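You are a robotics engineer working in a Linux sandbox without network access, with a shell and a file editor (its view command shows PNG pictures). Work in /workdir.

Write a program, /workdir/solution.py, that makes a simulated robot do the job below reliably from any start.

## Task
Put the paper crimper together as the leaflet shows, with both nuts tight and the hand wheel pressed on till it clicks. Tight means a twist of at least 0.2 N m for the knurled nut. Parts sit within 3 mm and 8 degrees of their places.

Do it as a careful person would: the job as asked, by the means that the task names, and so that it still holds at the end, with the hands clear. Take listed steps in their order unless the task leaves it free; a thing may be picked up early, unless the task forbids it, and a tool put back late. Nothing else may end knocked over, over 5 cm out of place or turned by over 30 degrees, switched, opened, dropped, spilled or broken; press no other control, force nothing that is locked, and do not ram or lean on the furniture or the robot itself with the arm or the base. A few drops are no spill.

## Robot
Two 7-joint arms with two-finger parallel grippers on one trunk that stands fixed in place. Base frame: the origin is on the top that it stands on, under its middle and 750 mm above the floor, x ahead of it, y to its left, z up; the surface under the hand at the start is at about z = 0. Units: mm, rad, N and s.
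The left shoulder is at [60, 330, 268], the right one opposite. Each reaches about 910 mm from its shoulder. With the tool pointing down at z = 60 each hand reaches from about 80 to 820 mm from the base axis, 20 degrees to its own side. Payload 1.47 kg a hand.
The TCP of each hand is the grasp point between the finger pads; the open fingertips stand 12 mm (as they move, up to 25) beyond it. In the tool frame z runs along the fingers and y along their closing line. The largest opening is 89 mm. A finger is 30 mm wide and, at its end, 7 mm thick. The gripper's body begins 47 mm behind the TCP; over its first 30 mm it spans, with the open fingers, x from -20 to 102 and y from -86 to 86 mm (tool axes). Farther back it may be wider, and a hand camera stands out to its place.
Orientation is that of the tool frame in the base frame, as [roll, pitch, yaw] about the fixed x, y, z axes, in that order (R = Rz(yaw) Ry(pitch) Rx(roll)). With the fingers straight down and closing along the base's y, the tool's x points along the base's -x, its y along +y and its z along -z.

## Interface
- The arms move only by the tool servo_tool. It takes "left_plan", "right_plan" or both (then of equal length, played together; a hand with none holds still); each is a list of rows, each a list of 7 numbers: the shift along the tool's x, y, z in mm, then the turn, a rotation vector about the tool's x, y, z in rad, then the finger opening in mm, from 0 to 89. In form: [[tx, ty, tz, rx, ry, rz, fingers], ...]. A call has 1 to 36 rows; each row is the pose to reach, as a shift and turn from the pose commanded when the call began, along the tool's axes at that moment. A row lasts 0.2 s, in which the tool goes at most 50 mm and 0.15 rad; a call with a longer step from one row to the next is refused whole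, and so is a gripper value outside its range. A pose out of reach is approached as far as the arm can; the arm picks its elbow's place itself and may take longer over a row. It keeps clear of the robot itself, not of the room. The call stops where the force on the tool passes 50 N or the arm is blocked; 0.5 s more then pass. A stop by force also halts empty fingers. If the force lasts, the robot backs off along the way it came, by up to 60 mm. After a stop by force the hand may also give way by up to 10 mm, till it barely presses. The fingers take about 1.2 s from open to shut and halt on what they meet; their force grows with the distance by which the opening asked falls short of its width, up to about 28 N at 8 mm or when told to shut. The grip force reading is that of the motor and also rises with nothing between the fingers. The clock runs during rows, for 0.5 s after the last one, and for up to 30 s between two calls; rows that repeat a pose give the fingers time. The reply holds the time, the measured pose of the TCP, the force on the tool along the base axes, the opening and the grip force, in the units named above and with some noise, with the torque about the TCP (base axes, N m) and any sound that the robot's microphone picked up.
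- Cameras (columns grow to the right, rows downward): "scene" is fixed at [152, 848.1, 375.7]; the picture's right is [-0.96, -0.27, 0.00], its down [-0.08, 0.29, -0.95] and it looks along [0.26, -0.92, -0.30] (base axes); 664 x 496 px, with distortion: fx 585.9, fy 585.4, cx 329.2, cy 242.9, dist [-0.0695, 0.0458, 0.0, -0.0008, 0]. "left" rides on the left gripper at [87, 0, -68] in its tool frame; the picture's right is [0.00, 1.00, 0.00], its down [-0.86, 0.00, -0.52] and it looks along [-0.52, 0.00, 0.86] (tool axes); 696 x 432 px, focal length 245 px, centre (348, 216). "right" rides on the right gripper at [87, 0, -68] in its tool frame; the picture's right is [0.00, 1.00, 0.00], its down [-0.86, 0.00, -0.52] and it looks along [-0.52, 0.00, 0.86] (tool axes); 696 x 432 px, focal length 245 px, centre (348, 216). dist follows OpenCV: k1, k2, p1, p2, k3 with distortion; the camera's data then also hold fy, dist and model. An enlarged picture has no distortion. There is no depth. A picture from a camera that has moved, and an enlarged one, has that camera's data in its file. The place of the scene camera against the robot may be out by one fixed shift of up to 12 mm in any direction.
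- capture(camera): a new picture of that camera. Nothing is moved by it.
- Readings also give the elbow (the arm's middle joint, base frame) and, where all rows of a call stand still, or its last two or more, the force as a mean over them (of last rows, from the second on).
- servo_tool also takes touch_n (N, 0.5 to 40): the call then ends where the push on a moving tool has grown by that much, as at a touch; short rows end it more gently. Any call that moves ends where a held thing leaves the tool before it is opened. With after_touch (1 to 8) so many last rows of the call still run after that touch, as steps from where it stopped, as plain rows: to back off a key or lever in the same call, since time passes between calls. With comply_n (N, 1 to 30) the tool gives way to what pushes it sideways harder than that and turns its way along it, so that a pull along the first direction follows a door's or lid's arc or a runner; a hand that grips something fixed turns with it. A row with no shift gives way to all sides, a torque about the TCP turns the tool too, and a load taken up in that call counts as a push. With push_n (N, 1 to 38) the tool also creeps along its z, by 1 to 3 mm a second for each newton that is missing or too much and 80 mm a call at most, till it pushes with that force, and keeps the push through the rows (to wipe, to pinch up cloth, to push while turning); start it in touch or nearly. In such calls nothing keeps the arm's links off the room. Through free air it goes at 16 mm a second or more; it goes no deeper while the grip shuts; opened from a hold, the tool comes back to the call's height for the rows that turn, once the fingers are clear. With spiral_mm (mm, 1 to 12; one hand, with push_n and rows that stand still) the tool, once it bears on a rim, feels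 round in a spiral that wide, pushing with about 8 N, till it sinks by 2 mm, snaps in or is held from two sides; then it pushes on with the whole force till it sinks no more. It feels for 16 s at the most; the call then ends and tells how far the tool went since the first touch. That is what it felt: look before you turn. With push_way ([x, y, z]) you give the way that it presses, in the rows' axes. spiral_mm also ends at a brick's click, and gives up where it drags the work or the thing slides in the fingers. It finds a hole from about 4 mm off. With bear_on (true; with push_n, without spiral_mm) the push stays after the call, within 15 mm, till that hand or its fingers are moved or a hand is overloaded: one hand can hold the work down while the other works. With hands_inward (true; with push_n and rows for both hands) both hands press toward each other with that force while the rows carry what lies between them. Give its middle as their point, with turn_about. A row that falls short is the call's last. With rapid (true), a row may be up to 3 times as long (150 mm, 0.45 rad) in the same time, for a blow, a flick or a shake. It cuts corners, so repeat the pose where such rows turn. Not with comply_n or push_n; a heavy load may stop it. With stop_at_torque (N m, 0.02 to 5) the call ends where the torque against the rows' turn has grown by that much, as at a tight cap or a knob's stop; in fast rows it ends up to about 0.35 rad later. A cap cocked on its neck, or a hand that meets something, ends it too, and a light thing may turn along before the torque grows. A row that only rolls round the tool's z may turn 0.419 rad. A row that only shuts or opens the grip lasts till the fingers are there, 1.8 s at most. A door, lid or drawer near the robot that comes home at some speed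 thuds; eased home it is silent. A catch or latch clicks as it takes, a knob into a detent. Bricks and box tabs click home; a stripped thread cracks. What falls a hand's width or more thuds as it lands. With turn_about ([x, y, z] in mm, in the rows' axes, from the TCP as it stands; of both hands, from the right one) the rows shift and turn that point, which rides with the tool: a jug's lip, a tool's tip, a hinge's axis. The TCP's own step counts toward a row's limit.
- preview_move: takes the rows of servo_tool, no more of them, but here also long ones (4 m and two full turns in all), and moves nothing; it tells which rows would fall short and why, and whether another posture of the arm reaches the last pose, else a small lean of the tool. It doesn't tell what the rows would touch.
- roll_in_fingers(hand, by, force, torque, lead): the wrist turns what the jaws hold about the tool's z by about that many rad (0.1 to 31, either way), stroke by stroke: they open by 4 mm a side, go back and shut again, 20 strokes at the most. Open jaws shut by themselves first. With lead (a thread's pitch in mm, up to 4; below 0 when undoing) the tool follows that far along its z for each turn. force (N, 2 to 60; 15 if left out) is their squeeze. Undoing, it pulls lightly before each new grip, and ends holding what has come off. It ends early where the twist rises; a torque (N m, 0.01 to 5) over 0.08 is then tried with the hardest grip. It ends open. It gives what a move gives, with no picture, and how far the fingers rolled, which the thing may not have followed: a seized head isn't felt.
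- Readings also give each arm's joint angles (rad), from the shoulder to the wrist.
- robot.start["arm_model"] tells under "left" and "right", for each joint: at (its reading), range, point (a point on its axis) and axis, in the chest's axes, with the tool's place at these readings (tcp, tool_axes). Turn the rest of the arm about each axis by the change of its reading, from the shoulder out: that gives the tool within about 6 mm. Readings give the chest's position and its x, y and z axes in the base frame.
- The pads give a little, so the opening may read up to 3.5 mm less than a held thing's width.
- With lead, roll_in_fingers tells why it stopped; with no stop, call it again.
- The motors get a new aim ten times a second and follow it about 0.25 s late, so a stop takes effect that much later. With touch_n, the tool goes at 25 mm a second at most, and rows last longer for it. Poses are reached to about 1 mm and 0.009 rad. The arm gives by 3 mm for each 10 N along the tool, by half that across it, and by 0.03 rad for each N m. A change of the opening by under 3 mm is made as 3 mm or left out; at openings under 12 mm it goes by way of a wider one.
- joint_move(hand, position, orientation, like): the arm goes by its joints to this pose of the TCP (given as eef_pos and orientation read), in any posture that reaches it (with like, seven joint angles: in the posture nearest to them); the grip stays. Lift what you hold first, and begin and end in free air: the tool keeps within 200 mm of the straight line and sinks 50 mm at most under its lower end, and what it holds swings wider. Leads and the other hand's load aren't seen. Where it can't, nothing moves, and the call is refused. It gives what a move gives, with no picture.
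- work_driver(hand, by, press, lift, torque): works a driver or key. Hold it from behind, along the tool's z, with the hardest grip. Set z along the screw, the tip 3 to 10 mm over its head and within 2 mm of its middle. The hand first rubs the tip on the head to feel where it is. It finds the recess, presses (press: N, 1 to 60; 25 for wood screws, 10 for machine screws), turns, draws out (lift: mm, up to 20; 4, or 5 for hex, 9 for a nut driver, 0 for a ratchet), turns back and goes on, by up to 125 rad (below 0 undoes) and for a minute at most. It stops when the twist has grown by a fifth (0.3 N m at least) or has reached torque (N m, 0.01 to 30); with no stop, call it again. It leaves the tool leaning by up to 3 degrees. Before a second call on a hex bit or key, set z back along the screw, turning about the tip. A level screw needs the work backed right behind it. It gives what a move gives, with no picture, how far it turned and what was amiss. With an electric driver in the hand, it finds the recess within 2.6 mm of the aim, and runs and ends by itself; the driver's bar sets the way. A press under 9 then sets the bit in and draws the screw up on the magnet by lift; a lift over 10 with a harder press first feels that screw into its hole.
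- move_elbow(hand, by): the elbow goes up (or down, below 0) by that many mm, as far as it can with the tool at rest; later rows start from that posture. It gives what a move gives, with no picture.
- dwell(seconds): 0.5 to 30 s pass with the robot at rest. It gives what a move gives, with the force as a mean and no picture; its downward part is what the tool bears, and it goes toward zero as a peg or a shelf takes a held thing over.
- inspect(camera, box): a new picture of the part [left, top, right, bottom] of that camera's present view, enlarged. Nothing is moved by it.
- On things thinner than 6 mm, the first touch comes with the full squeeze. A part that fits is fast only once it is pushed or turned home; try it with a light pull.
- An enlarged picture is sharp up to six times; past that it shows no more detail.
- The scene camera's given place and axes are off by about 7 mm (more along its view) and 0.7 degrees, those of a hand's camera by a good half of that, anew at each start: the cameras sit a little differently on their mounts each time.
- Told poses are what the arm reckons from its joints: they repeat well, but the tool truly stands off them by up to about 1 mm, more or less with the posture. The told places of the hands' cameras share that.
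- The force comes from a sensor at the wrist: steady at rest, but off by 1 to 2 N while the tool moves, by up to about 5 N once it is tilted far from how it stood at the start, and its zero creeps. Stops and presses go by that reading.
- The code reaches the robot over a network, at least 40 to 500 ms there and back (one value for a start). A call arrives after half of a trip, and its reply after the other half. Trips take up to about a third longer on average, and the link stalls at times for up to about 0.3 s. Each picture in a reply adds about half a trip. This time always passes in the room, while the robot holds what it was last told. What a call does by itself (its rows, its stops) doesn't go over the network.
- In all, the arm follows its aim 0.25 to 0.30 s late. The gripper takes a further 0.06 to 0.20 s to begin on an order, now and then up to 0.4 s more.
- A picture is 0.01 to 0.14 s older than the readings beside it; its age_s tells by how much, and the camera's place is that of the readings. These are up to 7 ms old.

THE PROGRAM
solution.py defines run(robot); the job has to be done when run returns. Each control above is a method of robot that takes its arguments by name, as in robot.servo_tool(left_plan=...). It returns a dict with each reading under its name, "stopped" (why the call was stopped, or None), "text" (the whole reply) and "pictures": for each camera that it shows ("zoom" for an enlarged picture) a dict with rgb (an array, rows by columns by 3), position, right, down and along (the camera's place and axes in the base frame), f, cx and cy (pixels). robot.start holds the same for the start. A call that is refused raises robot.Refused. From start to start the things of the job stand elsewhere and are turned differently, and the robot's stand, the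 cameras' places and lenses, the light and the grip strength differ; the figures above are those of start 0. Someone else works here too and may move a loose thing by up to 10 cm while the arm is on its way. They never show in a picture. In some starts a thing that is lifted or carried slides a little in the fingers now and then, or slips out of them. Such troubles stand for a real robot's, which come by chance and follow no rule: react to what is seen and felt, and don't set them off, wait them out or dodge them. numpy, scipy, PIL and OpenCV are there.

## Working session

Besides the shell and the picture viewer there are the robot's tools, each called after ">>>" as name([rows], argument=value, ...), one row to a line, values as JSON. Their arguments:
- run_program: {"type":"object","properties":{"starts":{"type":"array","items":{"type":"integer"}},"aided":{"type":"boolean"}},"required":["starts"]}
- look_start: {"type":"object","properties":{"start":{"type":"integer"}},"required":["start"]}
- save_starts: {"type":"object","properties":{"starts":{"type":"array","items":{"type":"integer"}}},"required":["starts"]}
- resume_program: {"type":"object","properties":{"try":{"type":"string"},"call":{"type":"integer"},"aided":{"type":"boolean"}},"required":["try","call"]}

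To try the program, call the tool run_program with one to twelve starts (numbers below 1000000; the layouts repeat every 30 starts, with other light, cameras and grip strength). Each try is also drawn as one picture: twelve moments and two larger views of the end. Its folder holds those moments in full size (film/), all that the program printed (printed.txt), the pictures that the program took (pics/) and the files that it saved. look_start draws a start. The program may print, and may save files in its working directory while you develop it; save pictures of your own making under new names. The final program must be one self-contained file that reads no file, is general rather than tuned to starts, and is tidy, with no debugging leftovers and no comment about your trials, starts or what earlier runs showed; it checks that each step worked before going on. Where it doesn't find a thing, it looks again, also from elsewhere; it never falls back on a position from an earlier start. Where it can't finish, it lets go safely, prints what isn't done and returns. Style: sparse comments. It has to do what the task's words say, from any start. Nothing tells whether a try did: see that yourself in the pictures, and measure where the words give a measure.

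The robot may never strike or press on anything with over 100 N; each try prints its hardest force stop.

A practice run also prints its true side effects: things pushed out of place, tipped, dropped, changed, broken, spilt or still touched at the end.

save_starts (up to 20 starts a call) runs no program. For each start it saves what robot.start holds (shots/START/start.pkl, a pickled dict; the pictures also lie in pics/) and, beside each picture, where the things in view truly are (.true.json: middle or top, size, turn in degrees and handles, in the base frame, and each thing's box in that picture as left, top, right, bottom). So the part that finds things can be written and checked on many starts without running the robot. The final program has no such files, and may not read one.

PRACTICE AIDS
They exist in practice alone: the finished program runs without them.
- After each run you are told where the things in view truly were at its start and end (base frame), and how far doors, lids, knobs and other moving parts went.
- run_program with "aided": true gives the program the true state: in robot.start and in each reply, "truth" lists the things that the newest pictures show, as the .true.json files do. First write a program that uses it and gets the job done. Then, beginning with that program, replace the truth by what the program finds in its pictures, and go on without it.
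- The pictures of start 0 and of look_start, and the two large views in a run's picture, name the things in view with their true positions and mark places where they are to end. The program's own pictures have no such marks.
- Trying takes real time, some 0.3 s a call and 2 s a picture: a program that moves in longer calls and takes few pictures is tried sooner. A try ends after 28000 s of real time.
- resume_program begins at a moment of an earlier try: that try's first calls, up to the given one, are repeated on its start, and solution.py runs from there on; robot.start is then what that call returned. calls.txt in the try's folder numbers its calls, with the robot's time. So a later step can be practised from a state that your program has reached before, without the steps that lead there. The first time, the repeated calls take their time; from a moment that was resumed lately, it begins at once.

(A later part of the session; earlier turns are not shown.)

View /workdir/tmp_a.png

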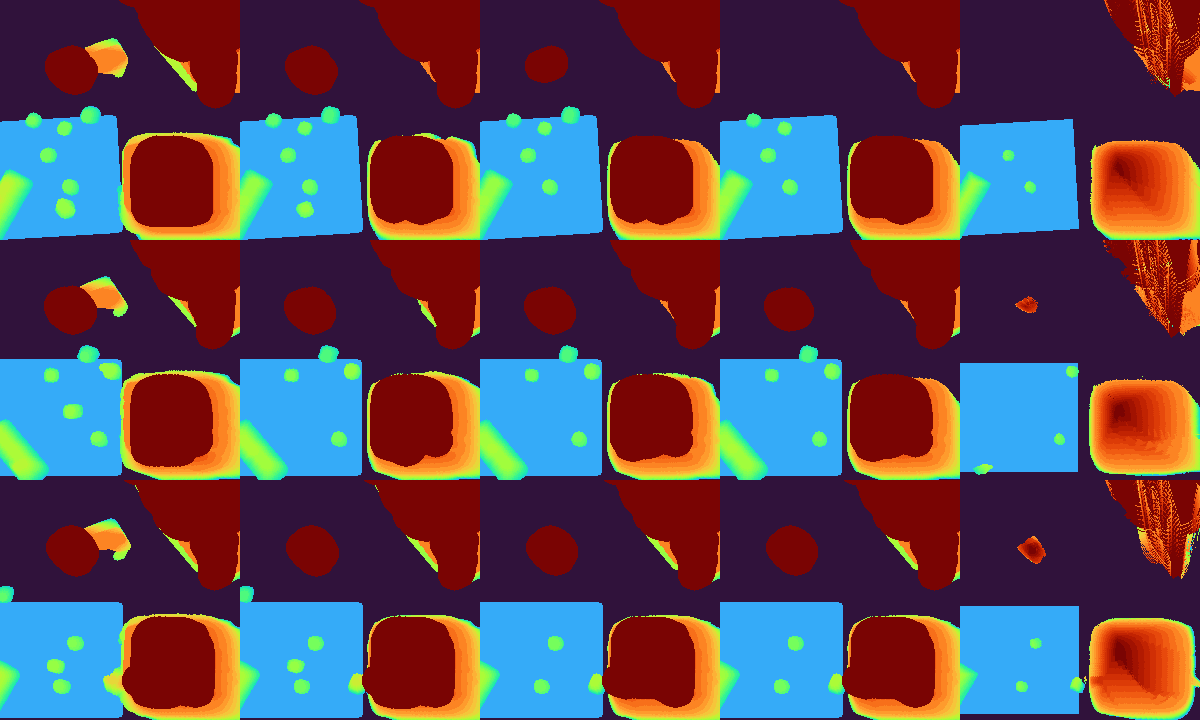

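```bash
cd /workdir && wc -l src/*.py && cat src/g_job.py
```

```text
  224 src/a_geom.py
  165 src/b_vision.py
  238 src/c_arm.py
   70 src/d_parts.py
  150 src/e_table.py
  166 src/f_plan.py
  491 src/g_job.py
 1504 total


# ---------------------------------------------------------------- the job

SURVEY = [([240, 620, 400], [270, 430, 0]), ([430, 370, 400], [300, 330, 0]),
          ([210, 200, 400], [270, 230, 0]), ([420, 110, 400], [300, 130, 0])]
ON_FLOOR = [3, 3, 1, 0.005, 0.005, 0.03]
OFFSETS = [(0, 0), (0, 0), (1, 0), (-1, 0), (0, 1), (0, -1), (1, 1), (-1, -1), (1, -1), (-1, 1), (2, 0), (-2, 0), (0, 2), (0, -2)]
SLIDES = [(0, 0), (4, 0), (-4, 0), (0, 4), (0, -3), (-3, 7), (3, 7)]
GOOD_FIT = 0.4
AXLE_HEIGHT, NUT_ON_STUD, NUT_HOME, PITCH, TIGHT = 47.7, 138.5, 130.0, 1.25, 0.35


class Seat:
    """A part's place in the frame's axes. Coming in against way, it can first touch at lead from there."""

    def __init__(self, place, lead, R=np.eye(3), way=Z):
        self.T, self.lead, self.way = pose(place, R), lead, way


def in_slots(z):
    return [Seat([u * SLOT_X, 0, z], POST_TOP + 13 - z) for u in ENDS]


def roller_seat(z, end):
    return Seat([0, 0, z], POST_TOP + 8 - z, np.c_[end * Y, Z, end * X])


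def wheel_seat(end):
    return Seat([end * 80.8, 0, AXLE_HEIGHT], 18, np.c_[end * Y, Z, end * X], end * X)


def on_studs():
    return [Seat([u * SLOT_X, u * POST_Y, NUT_ON_STUD], STUD_TOP + 9.5 - NUT_ON_STUD) for u in ENDS]


def eyes_around(point, angles, radii, height=310):
    return [np.r_[point[:2], height] + rot(Z * a) @ X * r for a in angles for r in radii]


class Job:
    def __init__(self, robot):
        self.arms = [Arm(robot, "left"), Arm(robot, "right")]
        self.frame, self.table, self.entered = None, None, None
        self.built, self.loose, self.stale = [], {}, True

    # what is where

    def parts(self, F):
        return [(kind.shape, F @ seat.T) for kind, seat in self.built]

    def standing(self):
        return [(FRAME, self.frame)] + self.parts(self.frame)

    def ground(self):
        return np.maximum(self.table.ground, np.minimum(relief(FRAME, self.frame), BASE_TOP))

    def room(self, without=None, ahead=()):
        hull = self.table.heights()
        if without:
            hull = np.where(cv2.dilate(relief(*without), disc(4)) > 0, self.table.ground, hull)
        known = np.max([self.table.ground] + [relief(*thing) for thing in (*self.standing(), *ahead)], 0)
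        return Room(hull, known)

    def goals(self, kind, seats):
        return [Goal(self.frame @ seat.T @ spin, 0.0, kind.drop, seat) for seat in seats for spin in kind.spins]

    def use(self, arm):
        for other in self.arms:
            if other is not arm:
                other.park()
        return arm

    def arm_near(self, point):
        return self.use(self.arms[int(point[1] < 0)])

    def survey(self):
        """Looks over the whole table with both hands. The first time, it also calibrates their cameras on the frame."""
        views = []
        for arm in self.arms:
            self.use(arm).grip(89)
            wide = [arm.capture() for eye, target in SURVEY if arm.face([arm.outward * eye], arm.outward * target)]
            new = arm.tint is None
            if new:
                arm.tint = np.median([view.hues()[:330:4, ::4].reshape(-1, 3) for view in wide], (0, 1))
            views += wide
            F, close = self.spot_frame(views), []
            for angle in FULL * (np.arange(4) + 0.5) / 4 * arm.outward[1]:
                if arm.face(eyes_around(F[:3, 3], angle + np.array([-0.4, 0, 0.4]), (80, 130)), F[:3, 3] + 60 * Z):
                    views.append(arm.capture())
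                    close.append(arm.look(apply(F, FRAME.corners), 12))
            F, score = self.fit_frame(calibrate(arm, close, F) if new else F, close, COARSE + FINE)
            if score < GOOD_FIT - 0.1:
                arm.tint = None if new else arm.tint
                raise Failed("the frame was not found")
            self.frame = F
        self.table = Table(views)
        self.table.take(FRAME, self.frame)
        self.loose, self.stale = {kind: self.spots(kind, views) for kind in KINDS}, False

    def fit_frame(self, F, views, reaches, load=(), slack=0.35):
        return fit(FRAME, F, views, reaches, [*self.parts(F), *load], (level(F), np.eye(3), ON_FLOOR), slack)

    def spot_frame(self, views):
        """Where the frame roughly stands: where it was last, or else about where its colour shows."""
        guesses = [pose(np.r_[place, 0], rot(Z * yaw)) for place, yaw in spots(BASE, views)[:1]]
        if self.frame is None and not guesses:
            raise Failed("the frame was not found")
        if self.frame is None:
            return guesses[0]
        F, score = self.fit_frame(self.frame, views, COARSE[2:7], slack=1)
        if score > GOOD_FIT + 0.1 or not guesses:
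            return F
        guess = min((guesses[0] @ turn(Z * a) for a in (0, np.pi)), key=lambda G: apart(G, self.frame)[1])
        starts = [guess @ pose(shift, rot(Z * a)) for shift in [0 * X, *ring(6) * 16] for a in (-0.17, 0, 0.17)]
        fits = [self.fit_frame(start, views, (12, 12, *COARSE[:7]), slack=1) for start in starts]
        return max((F, score), *fits, key=lambda t: t[1])[0]

    def spots(self, kind, views):
        things = self.standing()[0 if kind is PLATE else 1:]
        return spots(kind, views, cv2.dilate(sum((relief(*thing) for thing in things), np.zeros(GRID)), disc(4)))

    def examine(self, kind, place, yaw):
        """Looks at a place from three sides. Gives the pose of the part there, or None, and the wide pictures."""
        arm, heights = self.arm_near(place), self.room().heights
        target = np.r_[place, self.ground()[cells(place)] + 13]
        outward = np.arctan2(*(place - arm.shoulder[:2])[::-1])
        wide, close = [], []
        for angle in outward + np.array([-2.1, 0, 2.1]):
            eyes = eyes_around(target, angle + np.linspace(-0.8, 0.8, 5), (100, 170))
            rays = np.linspace(target, eyes, 60)[6:]
            hidden = (heights[cells(rays)] > rays[..., 2]).sum(0)
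            if arm.face([eye for eye, n in zip(eyes, hidden) if n <= hidden.min()], target) or arm.face(eyes, target):
                wide.append(arm.capture())
                close.append(arm.look(target + np.vstack([np.eye(3), -np.eye(3)]) * kind.shape.radius, 12))
                self.table.carve(wide[-1])
        if len(close) < 2:
            return None, wide
        T, score = locate(kind, close, place, yaw, self.ground(), self.standing())
        for spot in self.loose[IDLER][:1] if kind is DRIVE else ():
            neighbour, agreement = locate(IDLER, wide, *spot, self.ground())
            if agreement > GOOD_FIT:
                self.table.take(TOP_ROLLER, neighbour)
                self.table.put(TOP_ROLLER, neighbour)
        return (T if score > GOOD_FIT else None), wide

    def find(self, kind):
        """Yields the poses of loose parts of a kind. Where one is gone, it looks round about, then everywhere."""
        for again in range(2):
            if again:
                self.survey()
            queue, tried = self.loose[kind][:3], []
            while queue and len(tried) < 5:
                place, yaw = queue.pop(0)
                tried.append(place)
                T, wide = self.examine(kind, place, yaw)
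                if T is not None:
                    yield T
                elif wide:
                    self.forget(place)
                    known = tried + [spot for spot, _ in queue]
                    fresh = [s for s in self.spots(kind, wide) if np.linalg.norm(s[0] - place) < 160
                             and np.linalg.norm(known - s[0], axis=1).min() > 8]
                    queue = fresh[:1] + queue

    def forget(self, place, radius=20):
        for kind, found in self.loose.items():
            self.loose[kind] = [spot for spot in found if np.linalg.norm(spot[0] - place) > radius]

    def see_frame(self, arm):
        """Fits the frame anew as this hand sees it from where it is."""
        load = [(arm.kind.shape, arm.T @ arm.held)] if arm.kind else []
        view = arm.look(apply(self.frame, FRAME.corners))
        F, score = self.fit_frame(self.frame, [view], NEAR[1:] + FINE[2:], load)
        if score < GOOD_FIT:
            F, score = max((F, score), self.fit_frame(self.frame, [view], COARSE + FINE, load), key=lambda t: t[1])
        if score < GOOD_FIT - 0.1:
            raise Lost("the frame is not where it was")
        self.frame = F

    def see_load(self, arm):
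        """Fits the part in the fingers anew. It may have slid, but the picture must clearly bear that out."""
        shape, T, axes, others = arm.kind.shape, arm.T @ arm.held, arm.T[:3, :3], self.standing()
        view, fits = arm.look(apply(T, shape.corners), 8), []
        for (x, z), angle in itertools.product(SLIDES, (0, -0.15, 0.15)):
            start = nudged(T, np.r_[axes @ [x, 0, z], axes[:, 1] * angle])
            found, score = fit(shape, start, [view], NEAR[1:] + FINE[2:], others, (start, axes, [2, 1, 2, 0.02, 0.03, 0.02]))
            fits.append((support(shape, found, view, others) * (1 - np.dot(apart(found, T), [0.025, 1.5])), score, found))
        _, score, found = max(fits, key=lambda t: t[0])
        if score < GOOD_FIT - 0.1:
            raise Failed(f"the {arm.kind.name} sits badly in the fingers")
        arm.held = inv(view.tool) @ found

    def see_stub(self, arm, seat):
        """Centres the wheel's seat on the stub, which has some play in the slots."""
        D = next(self.frame @ s.T for kind, s in self.built if kind is DRIVE)
        others = [(WHEEL, arm.T @ arm.held)] + [thing for thing in self.standing() if thing[0] is not DRIVE_ROLLER]
        D, score = fit(DRIVE_ROLLER, D, [arm.look(apply(D, [0, 0, 72]), 22)], NEAR[2:] + FINE[2:], others,
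                       (D, self.frame[:3, :3], [1, 1, 0.3, 0.01, 0.003, 0.01]))
        tip = apply(inv(self.frame) @ D, [0, 0, 82])
        if score > GOOD_FIT - 0.1:
            seat.T[1:3, 3] = np.clip(tip[1:], [-1.5, AXLE_HEIGHT - 1], [1.5, AXLE_HEIGHT + 1])

    def seated(self, kind, seat):
        """Whether the part is seen on its seat, from one of the sides that show most of it."""
        def in_sight(eye):
            points, facing, _ = kind.shape.edges(apply(inv(T), eye))
            return np.mean(cover(self.standing(), apply(T, points[facing]), eye) == 0)
        T = self.frame @ seat.T
        arm = next((arm for arm in self.arms if not arm.parked), self.arms[0])
        eyes = sorted(eyes_around(T[:3, 3], np.arange(12) * FULL / 12, [170], 290), key=in_sight, reverse=True)
        for choice in (eyes[:2], eyes[2:4], eyes[4:6]):
            if self.use(arm).face(choice, T[:3, 3]):
                self.see_frame(arm)
                T = self.frame @ seat.T
                view, prior = arm.look(apply(T, kind.shape.corners)), (T, self.frame[:3, :3], [0.6, 0.4, 1.5, 0.02, 0.02, 0.02])
                found, score = max((fit(kind.shape, T @ spin, [view], NEAR[1:] + FINE[2:], self.standing(), (T @ spin, *prior[1:]))
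                                    for spin in ([turn(Z * a) for a in np.arange(4) * FULL / 48] if kind is HAND_WHEEL else [np.eye(4)])),
                                   key=lambda t: t[1])
                if score > GOOD_FIT - 0.1 and apart(found, T)[0] < 2.5 and overlap(kind, found, [view], self.standing()) > 0.15:
                    return True
        return False

    # moving a part

    def plan(self, kind, T, seats, shifts=0):
        """A grasp that takes the part to a seat, else one that first lays it down more handily."""
        room, goals = self.room((kind.shape, T)), self.goals(kind, seats)
        direct = room.search(self.arms, kind, T, goals)
        if direct and direct.cost < 5.5:
            return direct
        places = room.clearings(self.table.ground, T[:2, 3])
        options = [(direct.cost, direct)] if direct else []
        for rank, rest in enumerate(kind.rests[:3]):
            rests = resting_goals(kind, kind.ups([rest]), places)
            for _ in range(3):
                plan = room.search(self.arms, kind, T, rests)
                onward = plan and room.search(self.arms, kind, kind.tidied(plan.goal.T), goals)
                if plan:
                    cost = max(plan.cost, onward.cost) + 1 if onward else plan.cost + (5 + 1.5 * rank) * (1 + shifts)
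                    options.append((cost + 3 * kind.smooth, plan))
                if not plan or rank > 1 or onward and onward.cost < 4.5:
                    break
                rests = [goal for goal in rests if not alike(goal.T, plan.goal.T, 40, 0.9)]
        if not options:
            return room.search(self.arms, kind, T, resting_goals(kind, [T[2, :3]], places), rough=True)
        return min(options, key=lambda option: option[0])[1]

    def pick(self, kind, T, plan):
        arm, P = self.use(plan.arm), T @ plan.tool
        way = unit(Z - P[:3, 1] * P[2, 1])
        arm.travel(shifted(P, way * 50))
        arm.grip(plan.width + plan.gap)
        arm.reach(shifted(P, way * 50))
        view = arm.look(apply(T, kind.shape.corners), 10)
        found, score = fit(kind.shape, T, [view], NEAR[1:] + FINE[2:], self.standing(), (T, np.eye(3), [1.5, 1.5, 0.3, 0.004, 0.004, 0.02]))
        if score < GOOD_FIT - 0.1 or apart(found, T)[0] > 4 or overlap(kind, found, [view], self.standing()) < 0.15:
            raise Failed("it is no longer where it was")
        P = found @ plan.tool
        arm.spurned.append(P)
        if not arm.move(shifted(P, way * 8), P, step=(5, 2.5), touch_n=6) and between(P, arm.aim)[2] > 2.5:
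            raise Failed("something is in the fingers' way")
        arm.reach(shifted(P, way * max(0.0, 0.4 * (arm.force[2] - 3))), 3)
        arm.grip(0)
        if not (12 if plan.rough else plan.width - 4) < arm.opening < plan.width + 3:
            arm.grip(plan.width + plan.gap)
            raise Failed("the fingers did not close on it")
        arm.spurned.pop()
        arm.kind, arm.held, arm.origin = kind, inv(arm.T) @ found, found
        arm.width = round(arm.opening + 0.5) if plan.rough else plan.width
        arm.held[1, 3] = inv(plan.tool)[1, 3]
        self.table.take(kind.shape, T)
        self.forget(T[:2, 3], kind.shape.radius * 0.9)
        arm.move(shifted(arm.aim, Z * 20), arm.raised(arm.aim), step=(7, 30))

    def release(self, arm):
        arm.grip(arm.width + GAPS[1] + 1)
        way = unit(Z - arm.aim[:3, 1] * arm.aim[2, 1])
        clear = shifted(arm.aim, way * 30)
        arm.move(clear, arm.raised(clear), step=(12, 35))
        arm.grip(70)

    def set_down(self, arm, goals, blind=False):
        kind, room = arm.kind, self.room()
        arm.travel(room.best_goal(arm, goals)[0].T @ inv(arm.held))
        if not blind:
            self.see_load(arm)
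        goal, lift = room.best_goal(arm, goals)
        P = shifted(goal.T, Z * max(lift, 0.5)) @ inv(arm.held)
        arm.reach(shifted(P, Z * 45))
        if not arm.move(shifted(P, Z * 8), P, step=(5, 2), touch_n=5):
            if between(P, arm.aim)[2] > 4:
                self.table.put(HAND_WHEEL.shape, goal.T)
                raise Failed("something lies where it was to go")
            arm.move(shifted(P, Z * max(0.5, between(P, arm.aim)[2])), step=3)
        self.release(arm)
        self.table.put(kind.shape, goal.T)
        length = goal.T[:3, np.ptp(kind.shape.corners, axis=0).argmax()]
        self.loose[kind].insert(0, (apply(goal.T, kind.shape.middle)[:2], np.arctan2(length[1], length[0])))

    def insert(self, arm, seats):
        """Brings the held part over a seat, lines it up by sight, and feels it in."""
        kind = arm.kind

        def at(distance, offset=(0, 0)):
            sides = np.array([np.cross(Y, seat.way), Y])
            return self.frame @ shifted(seat.T, seat.way * distance + offset @ sides) @ spin @ inv(arm.held)

        goal, _ = self.room().best_goal(arm, self.goals(kind, seats))
        for _ in range(3):
            seat, spin = goal.seat, inv(self.frame @ goal.seat.T) @ goal.T
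            self.entered = seat
            arm.travel(at(seat.lead + 6))
            self.see_load(arm)
            self.see_frame(arm)
            goal, lift = self.room().best_goal(arm, self.goals(kind, [seat]))
            spin = inv(self.frame @ seat.T) @ goal.T
            if alike(arm.T, arm.raised(at(seat.lead + 6)), 40, 0.4):
                break
        gap, arm.heard = 5 if kind is HAND_WHEEL else max(lift, 0.7), ""
        arm.reach(shifted(at(seat.lead + 6), Z * 40))
        if kind is HAND_WHEEL:
            self.see_frame(arm)
            self.see_stub(arm, seat)
        if not arm.move(at(seat.lead + 6), step=5, touch_n=7):
            raise Failed("something is in the way to its seat")
        start = seat.lead + 4
        for n, offset in enumerate(np.array(OFFSETS, float)):
            if n < 2:
                self.see_load(arm)
                if kind is not HAND_WHEEL:
                    self.see_frame(arm)
            if start < seat.lead:
                offset = np.clip(offset, -1, 1)
            arm.move(at(start, offset), step=4)
            marks = np.maximum([start - 12, min(start - 12, gap + 9), gap], gap)
            went = arm.move(*(at(d, offset) for d in marks), step=(1.6, 5, 2), touch_n=7)
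            left = between(at(0), arm.aim)[:3] @ self.frame[:3, :3] @ seat.way
            if went or left < gap + 1.5:
                break
            start = min(left + 6, seat.lead + 4)
            arm.move(at(start, offset), step=4)
        else:
            arm.move(at(seat.lead + 6), step=6)
            raise Failed("it does not go in")
        if kind is HAND_WHEEL:
            self.press(arm, lambda d: at(d, offset))
        elif not went:
            arm.move(at(left + 1, offset), step=2)
        self.release(arm)

    def press(self, arm, at):
        for distance in np.arange(-1.5, -9.1, -1.5):
            arm.move(at(distance), step=1.5)
            if "snap" in arm.heard or "click" in arm.heard:
                arm.move(shifted(arm.aim, -unit(between(at(1), at(0))[:3]) * min(np.linalg.norm(arm.force) / 5, 3)), step=1.5)
                return
        arm.move(at(25), step=4)
        raise Failed("it did not click")

    def tighten(self, seat):
        """Runs a nut down its stud from above, then twists it tight."""
        def over(z, yaw):
            return pose(apply(self.frame, [*seat.T[:2, 3], z]) + Z * (fingertip(26) - 2), rot(Z * yaw) @ DOWN)

        def ease(option):
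            posture = option[0].posture(over(NUT_ON_STUD, option[1]))
            return posture.strain + 0.3 * abs(posture.joints[6]) + 0.3 * option[0].parked

        arm, yaw = min(itertools.product(self.arms, np.arange(16) * FULL / 16), key=ease)
        self.use(arm).travel(over(NUT_ON_STUD, yaw))
        arm.grip(38)
        arm.reach(over(NUT_ON_STUD + 35, yaw))
        self.see_frame(arm)
        if not arm.move(over(seat.T[2, 3], yaw), step=5, touch_n=7):
            raise Failed("something is in the way to the nut")
        for stroke in range(13):
            arm.grip(36)
            arm.spin(-2.65 - arm.joints[6])
            arm.grip(0)
            if abs(arm.opening - 26.4) > 3:
                arm.grip(38)
                self.entered = None
                raise Lost("it is not on its stud")
            if stroke == 0:
                arm.move(shifted(arm.aim, -Z), step=1)
            if not arm.spin(2.65 - arm.joints[6], PITCH, stop_at_torque=0.15):
                break
        arm.grip(36)
        arm.spin(-arm.joints[6])
        reply = arm.call("roll_in_fingers", hand=arm.side, by=8, force=15, lead=PITCH, torque=TIGHT)
        arm.aim, arm.width = arm.T, 30
        self.release(arm)
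        seat.T[2, 3] = NUT_HOME
        if "torque asked" not in (reply["stopped"] or ""):
            raise Failed("the nut did not come tight")

    def recover(self):
        """Lifts both hands clear and puts what they hold back, or else on a free place."""
        for arm in self.arms:
            arm.rise()
            if arm.kind:
                self.entered = None
                places = self.room().clearings(self.table.ground, arm.T[:2, 3])
                goals = resting_goals(arm.kind, [arm.origin[2, :3]], places)
                self.set_down(arm, [Goal(arm.origin, -2.0, 6.0, None)] + goals, blind=True)

    def fetch(self, kind, seats):
        """Finds a part, lays it more handily as often as needed, and brings it to a seat."""
        for shifts in range(5):
            plans = ((T, self.plan(kind, T, seats, shifts)) for T in self.find(kind))
            T, plan = next((pair for pair in plans if pair[1]), (None, None))
            if plan is None:
                raise Hopeless(f"no {kind.name} lies where it can be taken")
            self.pick(kind, T, plan)
            if plan.goal.seat:
                return self.insert(plan.arm, seats)
            self.set_down(plan.arm, [plan.goal], plan.rough)
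        raise Failed("it does not come to lie handily")

    def install(self, kind, seats):
        """Puts one part of a kind on one of the seats, which it takes from the list."""
        for _ in range(10):
            try:
                self.recover()
                if self.stale:
                    self.survey()
                if self.entered is None:
                    self.fetch(kind, seats)
                seat = self.entered
                if kind is KNURLED_NUT:
                    self.tighten(seat)
                seen, self.entered = self.seated(kind, seat), None
                if not seen:
                    raise Lost("it is not seen on its seat")
                self.built.append((kind, seat))
                return seats.remove(seat)
            except Failed as why:
                print(f"{kind.name}: {why}")
                self.stale |= isinstance(why, Lost)
        raise Hopeless(f"the {kind.name} could not be fitted")

    def stub_end(self):
        """The end of the frame where the wheel will be easier to put on."""
        ahead = [(BRIDGE, self.frame @ pose(Z * POST_TOP))] + [(NUT, self.frame @ seat.T) for seat in on_studs()]
        place = self.room().clearings(self.table.ground, [300, 200])[0][0]
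        T = HAND_WHEEL.standing(np.eye(3), place)
        room = self.room(ahead=ahead)

        def cost(end):
            plan = room.search(self.arms, HAND_WHEEL, T, self.goals(HAND_WHEEL, [wheel_seat(end)]))
            return plan.cost if plan else 100 - end * self.frame[0, 0]
        return min(ENDS, key=cost)

    def prepare(self):
        for _ in range(3):
            try:
                for arm in self.arms:
                    arm.move(shifted(arm.aim, Z * max(5, 340 - arm.aim[2, 3])))
                return self.survey()
            except Failed as why:
                print(f"frame: {why}")
        raise Hopeless("the frame was not found")

    def assemble(self, todo):
        self.prepare()
        end = self.stub_end()
        seats = {BEARING_BLOCK: in_slots(27), DRIVE: [roller_seat(AXLE_HEIGHT, end)], IDLER: [roller_seat(76, 1)],
                 PRESSURE_BLOCK: in_slots(97), PLATE: [Seat(Z * POST_TOP, STUD_TOP - POST_TOP)],
                 KNURLED_NUT: on_studs(), HAND_WHEEL: [wheel_seat(end)]}
        while todo:
            self.install(todo[0], seats[todo[0]])
            todo.pop(0)

    def finish(self):
        for action in [self.recover] * 4 + [arm.park for arm in self.arms]:
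            try:
                action()
            except Failed as why:
                print(why)


def run(robot):
    job = Job(robot)
    todo = [BEARING_BLOCK] * 2 + [DRIVE, IDLER] + [PRESSURE_BLOCK] * 2 + [PLATE] + [KNURLED_NUT] * 2 + [HAND_WHEEL]
    try:
        job.assemble(todo)
        print("The crimper is together.")
    except Hopeless as why:
        print(f"Stopped: {why}. Not fitted:", ", ".join(kind.name for kind in todo))
    job.finish()
```

```bash
cd /workdir && cat src/a_geom.py src/b_vision.py
```

```text
"""Assembles the paper crimper: blocks, rollers, bridge plate, nuts and hand wheel."""
import itertools
from collections import namedtuple
from functools import cache, cached_property

import cv2
import numpy as np
from scipy import ndimage
from scipy.spatial.transform import Rotation

X, Y, Z = np.eye(3)
FULL = 2 * np.pi
DOWN = np.diag([-1.0, 1.0, -1.0])


class Failed(Exception):
    """A step did not work this time."""


class Lost(Failed):
    """A part has come to lie somewhere unknown."""


class Hopeless(Exception):
    """The job can't be finished."""


# ---------------------------------------------------------------- poses

def rot(v):
    return cv2.Rodrigues(np.asarray(v, float))[0]


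def rotvec(R):
    return Rotation.from_matrix(R).as_rotvec()


def unit(v):
    return v / np.maximum(np.linalg.norm(v, axis=-1, keepdims=True), 1e-9)


def pose(p=(0, 0, 0), R=np.eye(3)):
    T = np.eye(4)
    T[:3, :3], T[:3, 3] = R, p
    return T


def turn(v):
    return pose(R=rot(v))


def inv(T):
    return pose(-T[:3, :3].T @ T[:3, 3], T[:3, :3].T)


def apply(T, points):
    return np.asarray(points, float) @ T[:3, :3].T + T[:3, 3]


def shifted(T, d):
    return pose(T[:3, 3] + d, T[:3, :3])


def nudged(T, d):
    return pose(T[:3, 3] + d[:3], rot(d[3:6]) @ T[:3, :3])


def between(A, B):
    return np.r_[B[:3, 3] - A[:3, 3], rotvec(B[:3, :3] @ A[:3, :3].T)]


def apart(A, B):
    d = between(A, B)
    return np.linalg.norm(d[:3]), np.linalg.norm(d[3:])


def alike(A, B, shift, angle):
    d, a = apart(A, B)
    return d < shift and a < angle


def align(a, b):
    """The least rotation that takes direction a to direction b."""
    axis = np.cross(a, b)
    if np.linalg.norm(axis) < 1e-9:
        axis = np.cross(a, [0.6, 0.8, 0.01])
    return rot(unit(axis) * np.arccos(np.clip(np.dot(a, b), -1, 1)))


def level(T):
    """The pose set upright on the table."""
    return pose(T[:3, 3] * [1, 1, 0], align(T[:3, 2], Z) @ T[:3, :3])


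def ring(n):
    a = np.arange(n) * 2 * np.pi / n
    return np.c_[np.cos(a), np.sin(a), np.zeros(n)]


def ry(a):
    c, s, o = np.cos(a), np.sin(a), np.zeros_like(a)
    return np.stack([c, o, s, o, o + 1, o, -s, o, c], -1).reshape(-1, 3, 3)


def rz(a):
    c, s, o = np.cos(a), np.sin(a), np.zeros_like(a)
    return np.stack([c, -s, o, s, c, o, o, o, o + 1], -1).reshape(-1, 3, 3)


# ---------------------------------------------------------------- shapes

class Shape:
    """Boxes (middle, size, rounding), cylinders along z (x, y, z0, z1, radius, rounding, height of 12 lobes,
    half the depth of fine flutes) and hole rims (x, y, z, radius; below 0 on an underside)."""

    def __init__(self, boxes=(), cylinders=(), holes=(), step=2.5):
        self.boxes = np.array(boxes, float).reshape(-1, 7)
        self.cylinders = np.array([[*c, 0, 0][:8] for c in cylinders], float).reshape(-1, 8)
        rows = []

        def add(p, tangent, face_a, face_b, radius):
            rows.append(np.c_[np.hstack(np.broadcast_arrays(p, tangent, face_a, face_b)), np.full(len(p), radius)])

        def along(length):
            n = max(2, int(length / step))
            return ((np.arange(n)[:, None] + 0.5) / n * 2 - 1) * (1 - min(0.3, 2 / length))

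        for box in self.boxes:
            half = np.diag(box[3:6] / 2 - box[6])
            for i, u, v in itertools.product(range(3), (-1, 1), (-1, 1)):
                t, a, b = half[i], u * half[i - 1], v * half[i - 2]
                add(box[:3] + a + b + along(box[3 + i]) * t, unit(t), unit(a), unit(b), box[6])
        for x, y, z0, z1, radius, r, lobe, flute in self.cylinders:
            n = ring(max(16, int(7 * radius / step)))
            rim = n * (radius - r - flute + lobe * np.cos(12 * np.arctan2(n[:, 1:2], n[:, :1])))
            for z, u in ((z0 + r, -1), (z1 - r, 1)):
                add([x, y, z] + rim, unit(np.roll(rim, -1, 0) - np.roll(rim, 1, 0)), n, u * Z, r)
                if not lobe:
                    add([x, y, (z0 + z1) / 2] + along(z1 - z0) * Z * ((z1 - z0) / 2 - r), u * Z, 0 * Z, 0 * Z, radius)
        for x, y, z, radius in holes:
            n = ring(max(24, int(10 * abs(radius) / step)))
            add([x, y, z] + n * abs(radius), np.cross(Z, n), np.sign(radius) * Z, np.sign(radius) * Z, 0)
        self.p, self.t, self.a, self.b, self.r = np.split(np.vstack(rows), [3, 6, 9, 12], axis=1)
        self.solids = [b[:3] + b[3:6] / 2 * list(itertools.product((-1, 1), repeat=3)) for b in self.boxes]
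        self.solids += [np.vstack([[x, y, z] + ring(16) * radius for z in (z0, z1)])
                        for x, y, z0, z1, radius, *_ in self.cylinders]
        self.corners = np.vstack(self.solids)
        self.middle = np.average([s.mean(0) for s in self.solids], 0, [np.ptp(s, axis=0).prod() for s in self.solids])
        self.radius = np.linalg.norm(self.corners - self.middle, axis=1).max()

    def edges(self, eye):
        """Edge points as seen from eye: their places, which face it, which are mere creases."""
        view = unit(eye - self.p)
        a, b = (self.a * view).sum(1), (self.b * view).sum(1)
        out, mid = unit(np.cross(self.t, view)), self.a + self.b
        out *= np.where((out * mid).sum(1) < 0, -1, 1)[:, None]
        crease = np.minimum(a, b) > 0.08
        out[crease] = unit(mid[crease])
        return self.p + self.r * out, (np.maximum(a, b) > 0.08) | ~mid.any(1), crease & (self.r[:, 0] > 0)

    def cover(self, points, eye, grow=0.0):
        """How far along the way from each point to the eye the shape last stands in it: 0 where it doesn't."""
        d = eye - points
        d[np.abs(d) < 1e-6] = 1e-6
        mid = (self.boxes[:, :3] - points[:, None]) / d[:, None]
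        half = (self.boxes[:, 3:6] / 2 + grow - 0.3 * self.boxes[:, 6:]) / np.abs(d[:, None])
        c, g = self.cylinders, grow - 0.3 * self.cylinders[:, 5]
        e = points[:, None, :2] - c[:, :2]
        a, b = (d[:, :2] ** 2).sum(1)[:, None], (e * d[:, None, :2]).sum(2)
        root = np.sqrt(np.maximum(b * b - a * ((e * e).sum(2) - (c[:, 4] - c[:, 6] - c[:, 7] + g) ** 2), 0))
        z0, z1 = (c[:, 2] - g - points[:, 2:]) / d[:, 2:], (c[:, 3] + g - points[:, 2:]) / d[:, 2:]
        near = np.c_[(mid - half).max(2), np.maximum((-b - root) / a, np.minimum(z0, z1))]
        far = np.c_[(mid + half).min(2), np.minimum((root - b) / a, np.maximum(z0, z1))]
        return (far * ((near < far) & (near < 1))).max(1, initial=0)


def cover(things, points, eye, grow=0.0):
    covers = [shape.cover(apply(inv(T), points), apply(inv(T), eye), grow) for shape, T in things]
    return np.max([np.zeros(len(points)), *covers], 0)


SLOT_X, POST_Y = 50.0, 17.2
BASE_TOP, POST_TOP, STUD_TOP = 12.5, 111.3, 139.0
ENDS = (-1, 1)

FRAME = Shape([[0, 0, BASE_TOP / 2, 150, 110, BASE_TOP, 1.5]]
              + [[u * SLOT_X, v * POST_Y, POST_TOP / 2 + 1, 11.8, 17.7, POST_TOP - 2, 1] for u in ENDS for v in ENDS],
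              [[u * SLOT_X, u * POST_Y, POST_TOP - 2, STUD_TOP, 4, 1.5] for u in ENDS], step=4)
BLOCK = Shape([[u * 8.2, 0, 0, 3.25, 26, 26, 0.8] for u in ENDS] + [[0, 0, 0, 13.2, 15.6, 26, 0.8]], step=1.5)
NUT = Shape(cylinders=[[0, 0, -3, 9.5, 13.1, 1], [0, 0, -9.5, -2.5, 8, 0.5]],
            holes=[[0, 0, 9.5, 4.35], [0, 0, -9.5, -4.35]], step=1.5)
BRIDGE = Shape([[0, 0, 4.5, 128, 52, 9, 0.01], [0, 0, 15, 32, 14.2, 26, 2]],
               holes=[[u * SLOT_X, u * POST_Y, 9, 4.75] for u in ENDS], step=3)
ROLLER = [[0, 0, -39.2, 39.2, 15.25, 1, 0, 0.8], [0, 0, -60.1, -37, 7.85, 0.9]]
TOP_ROLLER = Shape(cylinders=[*ROLLER, [0, 0, 37, 60.1, 7.85, 0.9]], step=2)
DRIVE_ROLLER = Shape(cylinders=[*ROLLER, [0, 0, 37, 66, 7.85, 0.9], [0, 0, 63, 82.2, 5, 1.9]], step=2)
WHEEL = Shape(cylinders=[[0, 0, -7.6, 6.4, 23, 0, 0.65], [0, 0, 5, 9.5, 20, 0, 0.55], [0, 0, -15.5, -5, 12, 0]],
              holes=[[0, 0, -15.5, -5.1]], step=1.2)


def fingertip(opening):
    return np.sqrt(55 ** 2 - (opening / 2 - 9) ** 2) - 29.9


def finger_boxes(opening):
    """The fingers and their links in the tool frame, the two pads first."""
    w, tip, knuckle = opening / 2, fingertip(opening), 56 - 0.14 * opening
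    pieces = [(31, 0, 6.6, 0, 41), (16, 6.5, 12.5, 9, 41), (28, 2, 21, 39, 75),
              (12, 20, 33, 45, 93), (12, 32, 42, 54, 93), (12, 41, knuckle, 63, 93)]
    return np.array([[0, u * (w + (y0 + y1) / 2), tip - (z0 + z1) / 2, width, y1 - y0, z1 - z0, 0]
                     for width, y0, y1, z0, z1 in pieces for u in ENDS])


BODY_BOXES = np.array([[6, 0, -75, 54, 104, 54, 0], [0, 0, -132, 76, 96, 62, 0], [0, 0, -215, 86, 90, 104, 0],
                       [-43, 0, -102, 26, 32, 44, 0], [91, 0, -84, 38, 30, 37, 0], [55, 0, -109, 40, 12, 40, 0]], float)


def skin(boxes, step):
    """Points on the faces of boxes."""
    points = [np.zeros((0, 3))]
    for box in boxes:
        grid = np.array(list(itertools.product(*(np.linspace(-1, 1, int(size / step + 1.9)) for size in box[3:6]))))
        points.append(box[:3] + grid[np.abs(grid).max(1) == 1] * box[3:6] / 2)
    return np.vstack(points)


# ---------------------------------------------------------------- fitting shapes to pictures

OPPONENT = np.array([[0.33, 0.34, 0.33], [0.9, -0.9, 0], [0.35, 0.35, -0.7]])
COARSE = (8, 8, 5, 5, 3, 3, 2, 1.2, 0.8)
NEAR = (4, 3, 2, 2, 1.2, 0.8)
FINE = (1.5, 1, 0.7, 0.5)
UNSEEN, TABLE, BOARD, TEAL, BRASS, BLACK, STEEL, PINK, MAGENTA, OTHER = range(10)
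CELL, CORNER, GRID = 2.0, np.array([-60.0, -680.0]), (360, 680)


class View:
    """One picture of a hand's camera."""

    def __init__(self, picture, arm):
        u, _, v = np.linalg.svd(np.c_[picture["right"], picture["down"], picture["along"]])
        self.arm, self.told = arm, pose(picture["position"], u @ v)
        self.tool = self.told @ inv(CAMERA)
        self.fingers = Shape([*finger_boxes(arm.opening), BODY_BOXES[0]], step=50)
        self.f, self.centre = picture["f"], np.array([picture["cx"], picture["cy"]]) - 0.5
        self.rgb = picture["rgb"]
        self.size = np.array(self.rgb.shape[1::-1])

    @property
    def T(self):
        return self.told @ self.arm.mount

    @property
    def eye(self):
        return self.T[:3, 3]

    @cached_property
    def tones(self):
        return cv2.GaussianBlur(cv2.transform(self.rgb.astype(np.float32), OPPONENT), (0, 0), 0.8)

    def hues(self):
        r, g, b = cv2.split(np.log(cv2.GaussianBlur(self.rgb.astype(np.float32), (0, 0), 0.8) + 6))
        return np.dstack([r - g, g - b, g])

    @cached_property
    def colours(self):
        """A colour class for each pixel, judged against the table's own tint."""
        red, yellow, light = (self.hues() - self.arm.tint).transpose(2, 0, 1)
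        wooden = (yellow > -0.045) & (yellow < 0.27) & (np.abs(red - 0.5 * yellow) < 0.06) & (light > -1)
        grey = (np.abs(red) < 0.16) & (np.abs(yellow + 0.1) < 0.2)
        rules = {BOARD: wooden & (yellow > 0.065), TABLE: wooden, TEAL: (red < -0.22) & (yellow < 0.1),
                 BRASS: (yellow > 0.4) & (red > -0.15), BLACK: grey & (light < -0.8),
                 STEEL: grey & (yellow < -0.045) & (red < 0.03), MAGENTA: (red > 0.3) & (yellow < -0.36),
                 PINK: (red > 0.26) & (yellow < -0.15)}
        classes = np.select(list(rules.values()), list(rules), OTHER).astype(np.uint8)
        classes[self.silhouette(self.fingers, self.tool, 2.5) > 0] = UNSEEN
        v, u = np.ogrid[:self.size[1], :self.size[0]]
        u, v = (u - self.centre[0]) / self.f, (v - self.centre[1]) / self.f
        classes[(v > 0.58) | (self.T[2, 0] * u + self.T[2, 1] * v + self.T[2, 2] > -0.2)] = UNSEEN
        return classes

    def silhouette(self, shape, T, grow=0.0):
        mask = np.zeros(self.rgb.shape[:2], np.uint8)
        for solid in shape.solids:
            uv, q = self.project(apply(T, solid + grow * np.sign(solid - solid.mean(0))))
            if q[:, 2].min() > 5:
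                cv2.fillConvexPoly(mask, cv2.convexHull(np.round(uv * 4).astype(np.int32)), 1, shift=2)
        return mask

    def from_above(self, z):
        """The colour classes laid onto the table's grid, as if everything were at height z."""
        K = np.array([[self.f, 0, self.centre[0]], [0, self.f, self.centre[1]], [0, 0, 1]])
        H = K @ self.T[:3, :3].T @ np.c_[CELL * Y, CELL * X, np.r_[CORNER, z] - self.eye]
        return cv2.warpPerspective(self.colours, H, GRID[::-1], flags=cv2.INTER_NEAREST | cv2.WARP_INVERSE_MAP)

    def project(self, points):
        q = (points - self.eye) @ self.T[:3, :3]
        return self.centre + self.f * q[..., :2] / np.maximum(q[..., 2:], 1), q

    def rays(self, pixels):
        return unit(np.c_[(pixels - self.centre) / self.f, np.ones(len(pixels))]) @ self.T[:3, :3].T

    def match(self, shape, T, reach, others=()):
        """For each visible edge point of the shape, the offset in mm to the best edge of the picture within reach."""
        eye = apply(inv(T), self.eye)
        points, facing, crease = shape.edges(eye)
        i = np.flatnonzero(facing)
        i = i[shape.cover(points[i], eye, -0.35) == 0]
        world = apply(T, points[i])
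        uv, q = self.project(world)
        seen = (q[:, 2] > 20) & (uv > 3).all(1) & (uv < self.size - 4).all(1)
        seen &= cover([(self.fingers, self.tool), *others], world, self.eye, 0.6) == 0
        if seen.sum() < 8:
            return None
        i, world, uv, q = i[seen], world[seen], uv[seen], q[seen]
        t = unit(self.project(world + 0.1 * shape.t[i] @ T[:3, :3].T)[0] - uv)
        n = np.c_[-t[:, 1], t[:, 0]]
        span = int(np.clip(reach * self.f / q[:, 2].mean(), 3, 60))
        k = np.arange(-span - 2, span + 3)
        grid = uv[:, None, None] + k[:, None, None] * n[:, None, None] + np.c_[[-2, 0, 2]] * t[:, None, None]
        profile = cv2.remap(self.tones, grid.astype(np.float32).reshape(len(i), -1, 2), None, cv2.INTER_LINEAR,
                            borderMode=cv2.BORDER_REPLICATE).reshape(len(i), len(k), 3, 3).sum(2) / 3
        g = np.linalg.norm(profile[:, 2:] - profile[:, :-2], axis=2) / 2
        peak = g[:, 1:-1] * ((g[:, 1:-1] >= g[:, :-2]) & (g[:, 1:-1] > g[:, 2:])) * 60 / (profile[:, 2:-2, 0] + 30)
        j = (peak / (peak + 4) * np.exp(-0.5 * (k[2:-2] / (0.7 * span)) ** 2)).argmax(1)
        row = np.arange(len(j))
        a, b, c = g[row, j], g[row, j + 1], g[row, j + 2]
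        offset = j - span + np.clip(0.5 * (a - c) / np.minimum(a - 2 * b + c, -1e-6), -0.5, 0.5)
        strength = peak[row, j] ** 2 / (peak[row, j] ** 2 + 4)
        way = np.c_[n, -(n * q[:, :2]).sum(1) / q[:, 2]] @ self.T[:3, :3].T
        return world, way, offset * q[:, 2] / self.f, strength, np.where(crease[i], 0.25, 1.0)


def robust_step(J, r, w, reach, stiffness, pull):
    x = np.zeros(J.shape[1])
    for scale in (1, 0.5, 0.3):
        u = w / (1 + ((r - J @ x) / (scale * reach)) ** 2) ** 2
        x = np.linalg.solve((J.T * u) @ J + stiffness, (J.T * u) @ r + pull)
    return x


def fit(shape, T, views, reaches=NEAR, others=(), prior=None, slack=0.35):
    """Fits the pose of a shape to the edges in the views. Gives it with the share of edges that agree.
    prior: a pose, the axes to judge in, and the expected error along and about each of them."""
    for reach in reaches:
        found = [m for m in (view.match(shape, T, reach, others) for view in views) if m]
        if not found:
            return T, 0.0
        world, way, r, strength, weight = map(np.concatenate, zip(*found))
        J = np.c_[way, np.cross(world - T[:3, 3], way)]
        stiffness, pull = np.diag([0.01] * 3 + [0.03 * shape.radius ** 2] * 3), np.zeros(6)
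        if prior:
            axes = np.kron(np.eye(2), prior[1])
            hold = axes @ np.diag(0.3 / np.square(prior[2])) @ axes.T
            stiffness, pull = stiffness + hold, hold @ between(T, prior[0])
        x = robust_step(J, r, strength * weight, reach, stiffness, pull)
        T = nudged(T, x)
    return T, float((strength * weight * np.exp(-0.5 * ((r - J @ x) / slack) ** 2)).sum() / weight.sum())


def support(shape, T, view, others):
    """How much of the picture's level edges a pose explains: these tell how a part sits between the fingers."""
    found = view.match(shape, T, 0.7, others)
    if not found:
        return 0.0
    _, way, r, strength, weight = found
    crosswise = np.maximum(1 - (way @ view.T[:3, 0]) ** 2, 0) ** 2
    return (crosswise * np.sqrt(weight) * (strength * np.exp(-0.5 * (r / 0.35) ** 2) - 0.25)).sum()


def calibrate(arm, views, T):
    """Finds the camera's true place on its mount from views of the frame, and gives the frame's pose."""
    for reach in (10, 8, 6, 5, 4, 3, 2, 2, 1.2, 0.8):
        rows = []
        for view in views:
            found = view.match(FRAME, T, reach)
            if found:
                world, way, r, strength, weight = found
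                R = view.told[:3, :3]
                rows.append(np.c_[way, np.cross(world - T[:3, 3], way), -way @ R,
                                  -np.cross(world - view.eye, way) @ R, r, strength * weight])
        if not rows:
            raise Failed("the frame is out of sight")
        rows = np.vstack(rows)
        hold = 0.3 / np.r_[np.inf, np.inf, 0.5, 0.003, 0.003, np.inf, 4, 4, 4, 0.01, 0.01, 0.01] ** 2
        error = np.r_[between(T, level(T)), -between(np.eye(4), arm.mount)]
        x = robust_step(rows[:, :12], rows[:, 12], rows[:, 13], reach, np.diag(hold + 1e-3), hold * error)
        T, arm.mount = nudged(T, x[:6]), nudged(arm.mount, x[6:])
    return T
```

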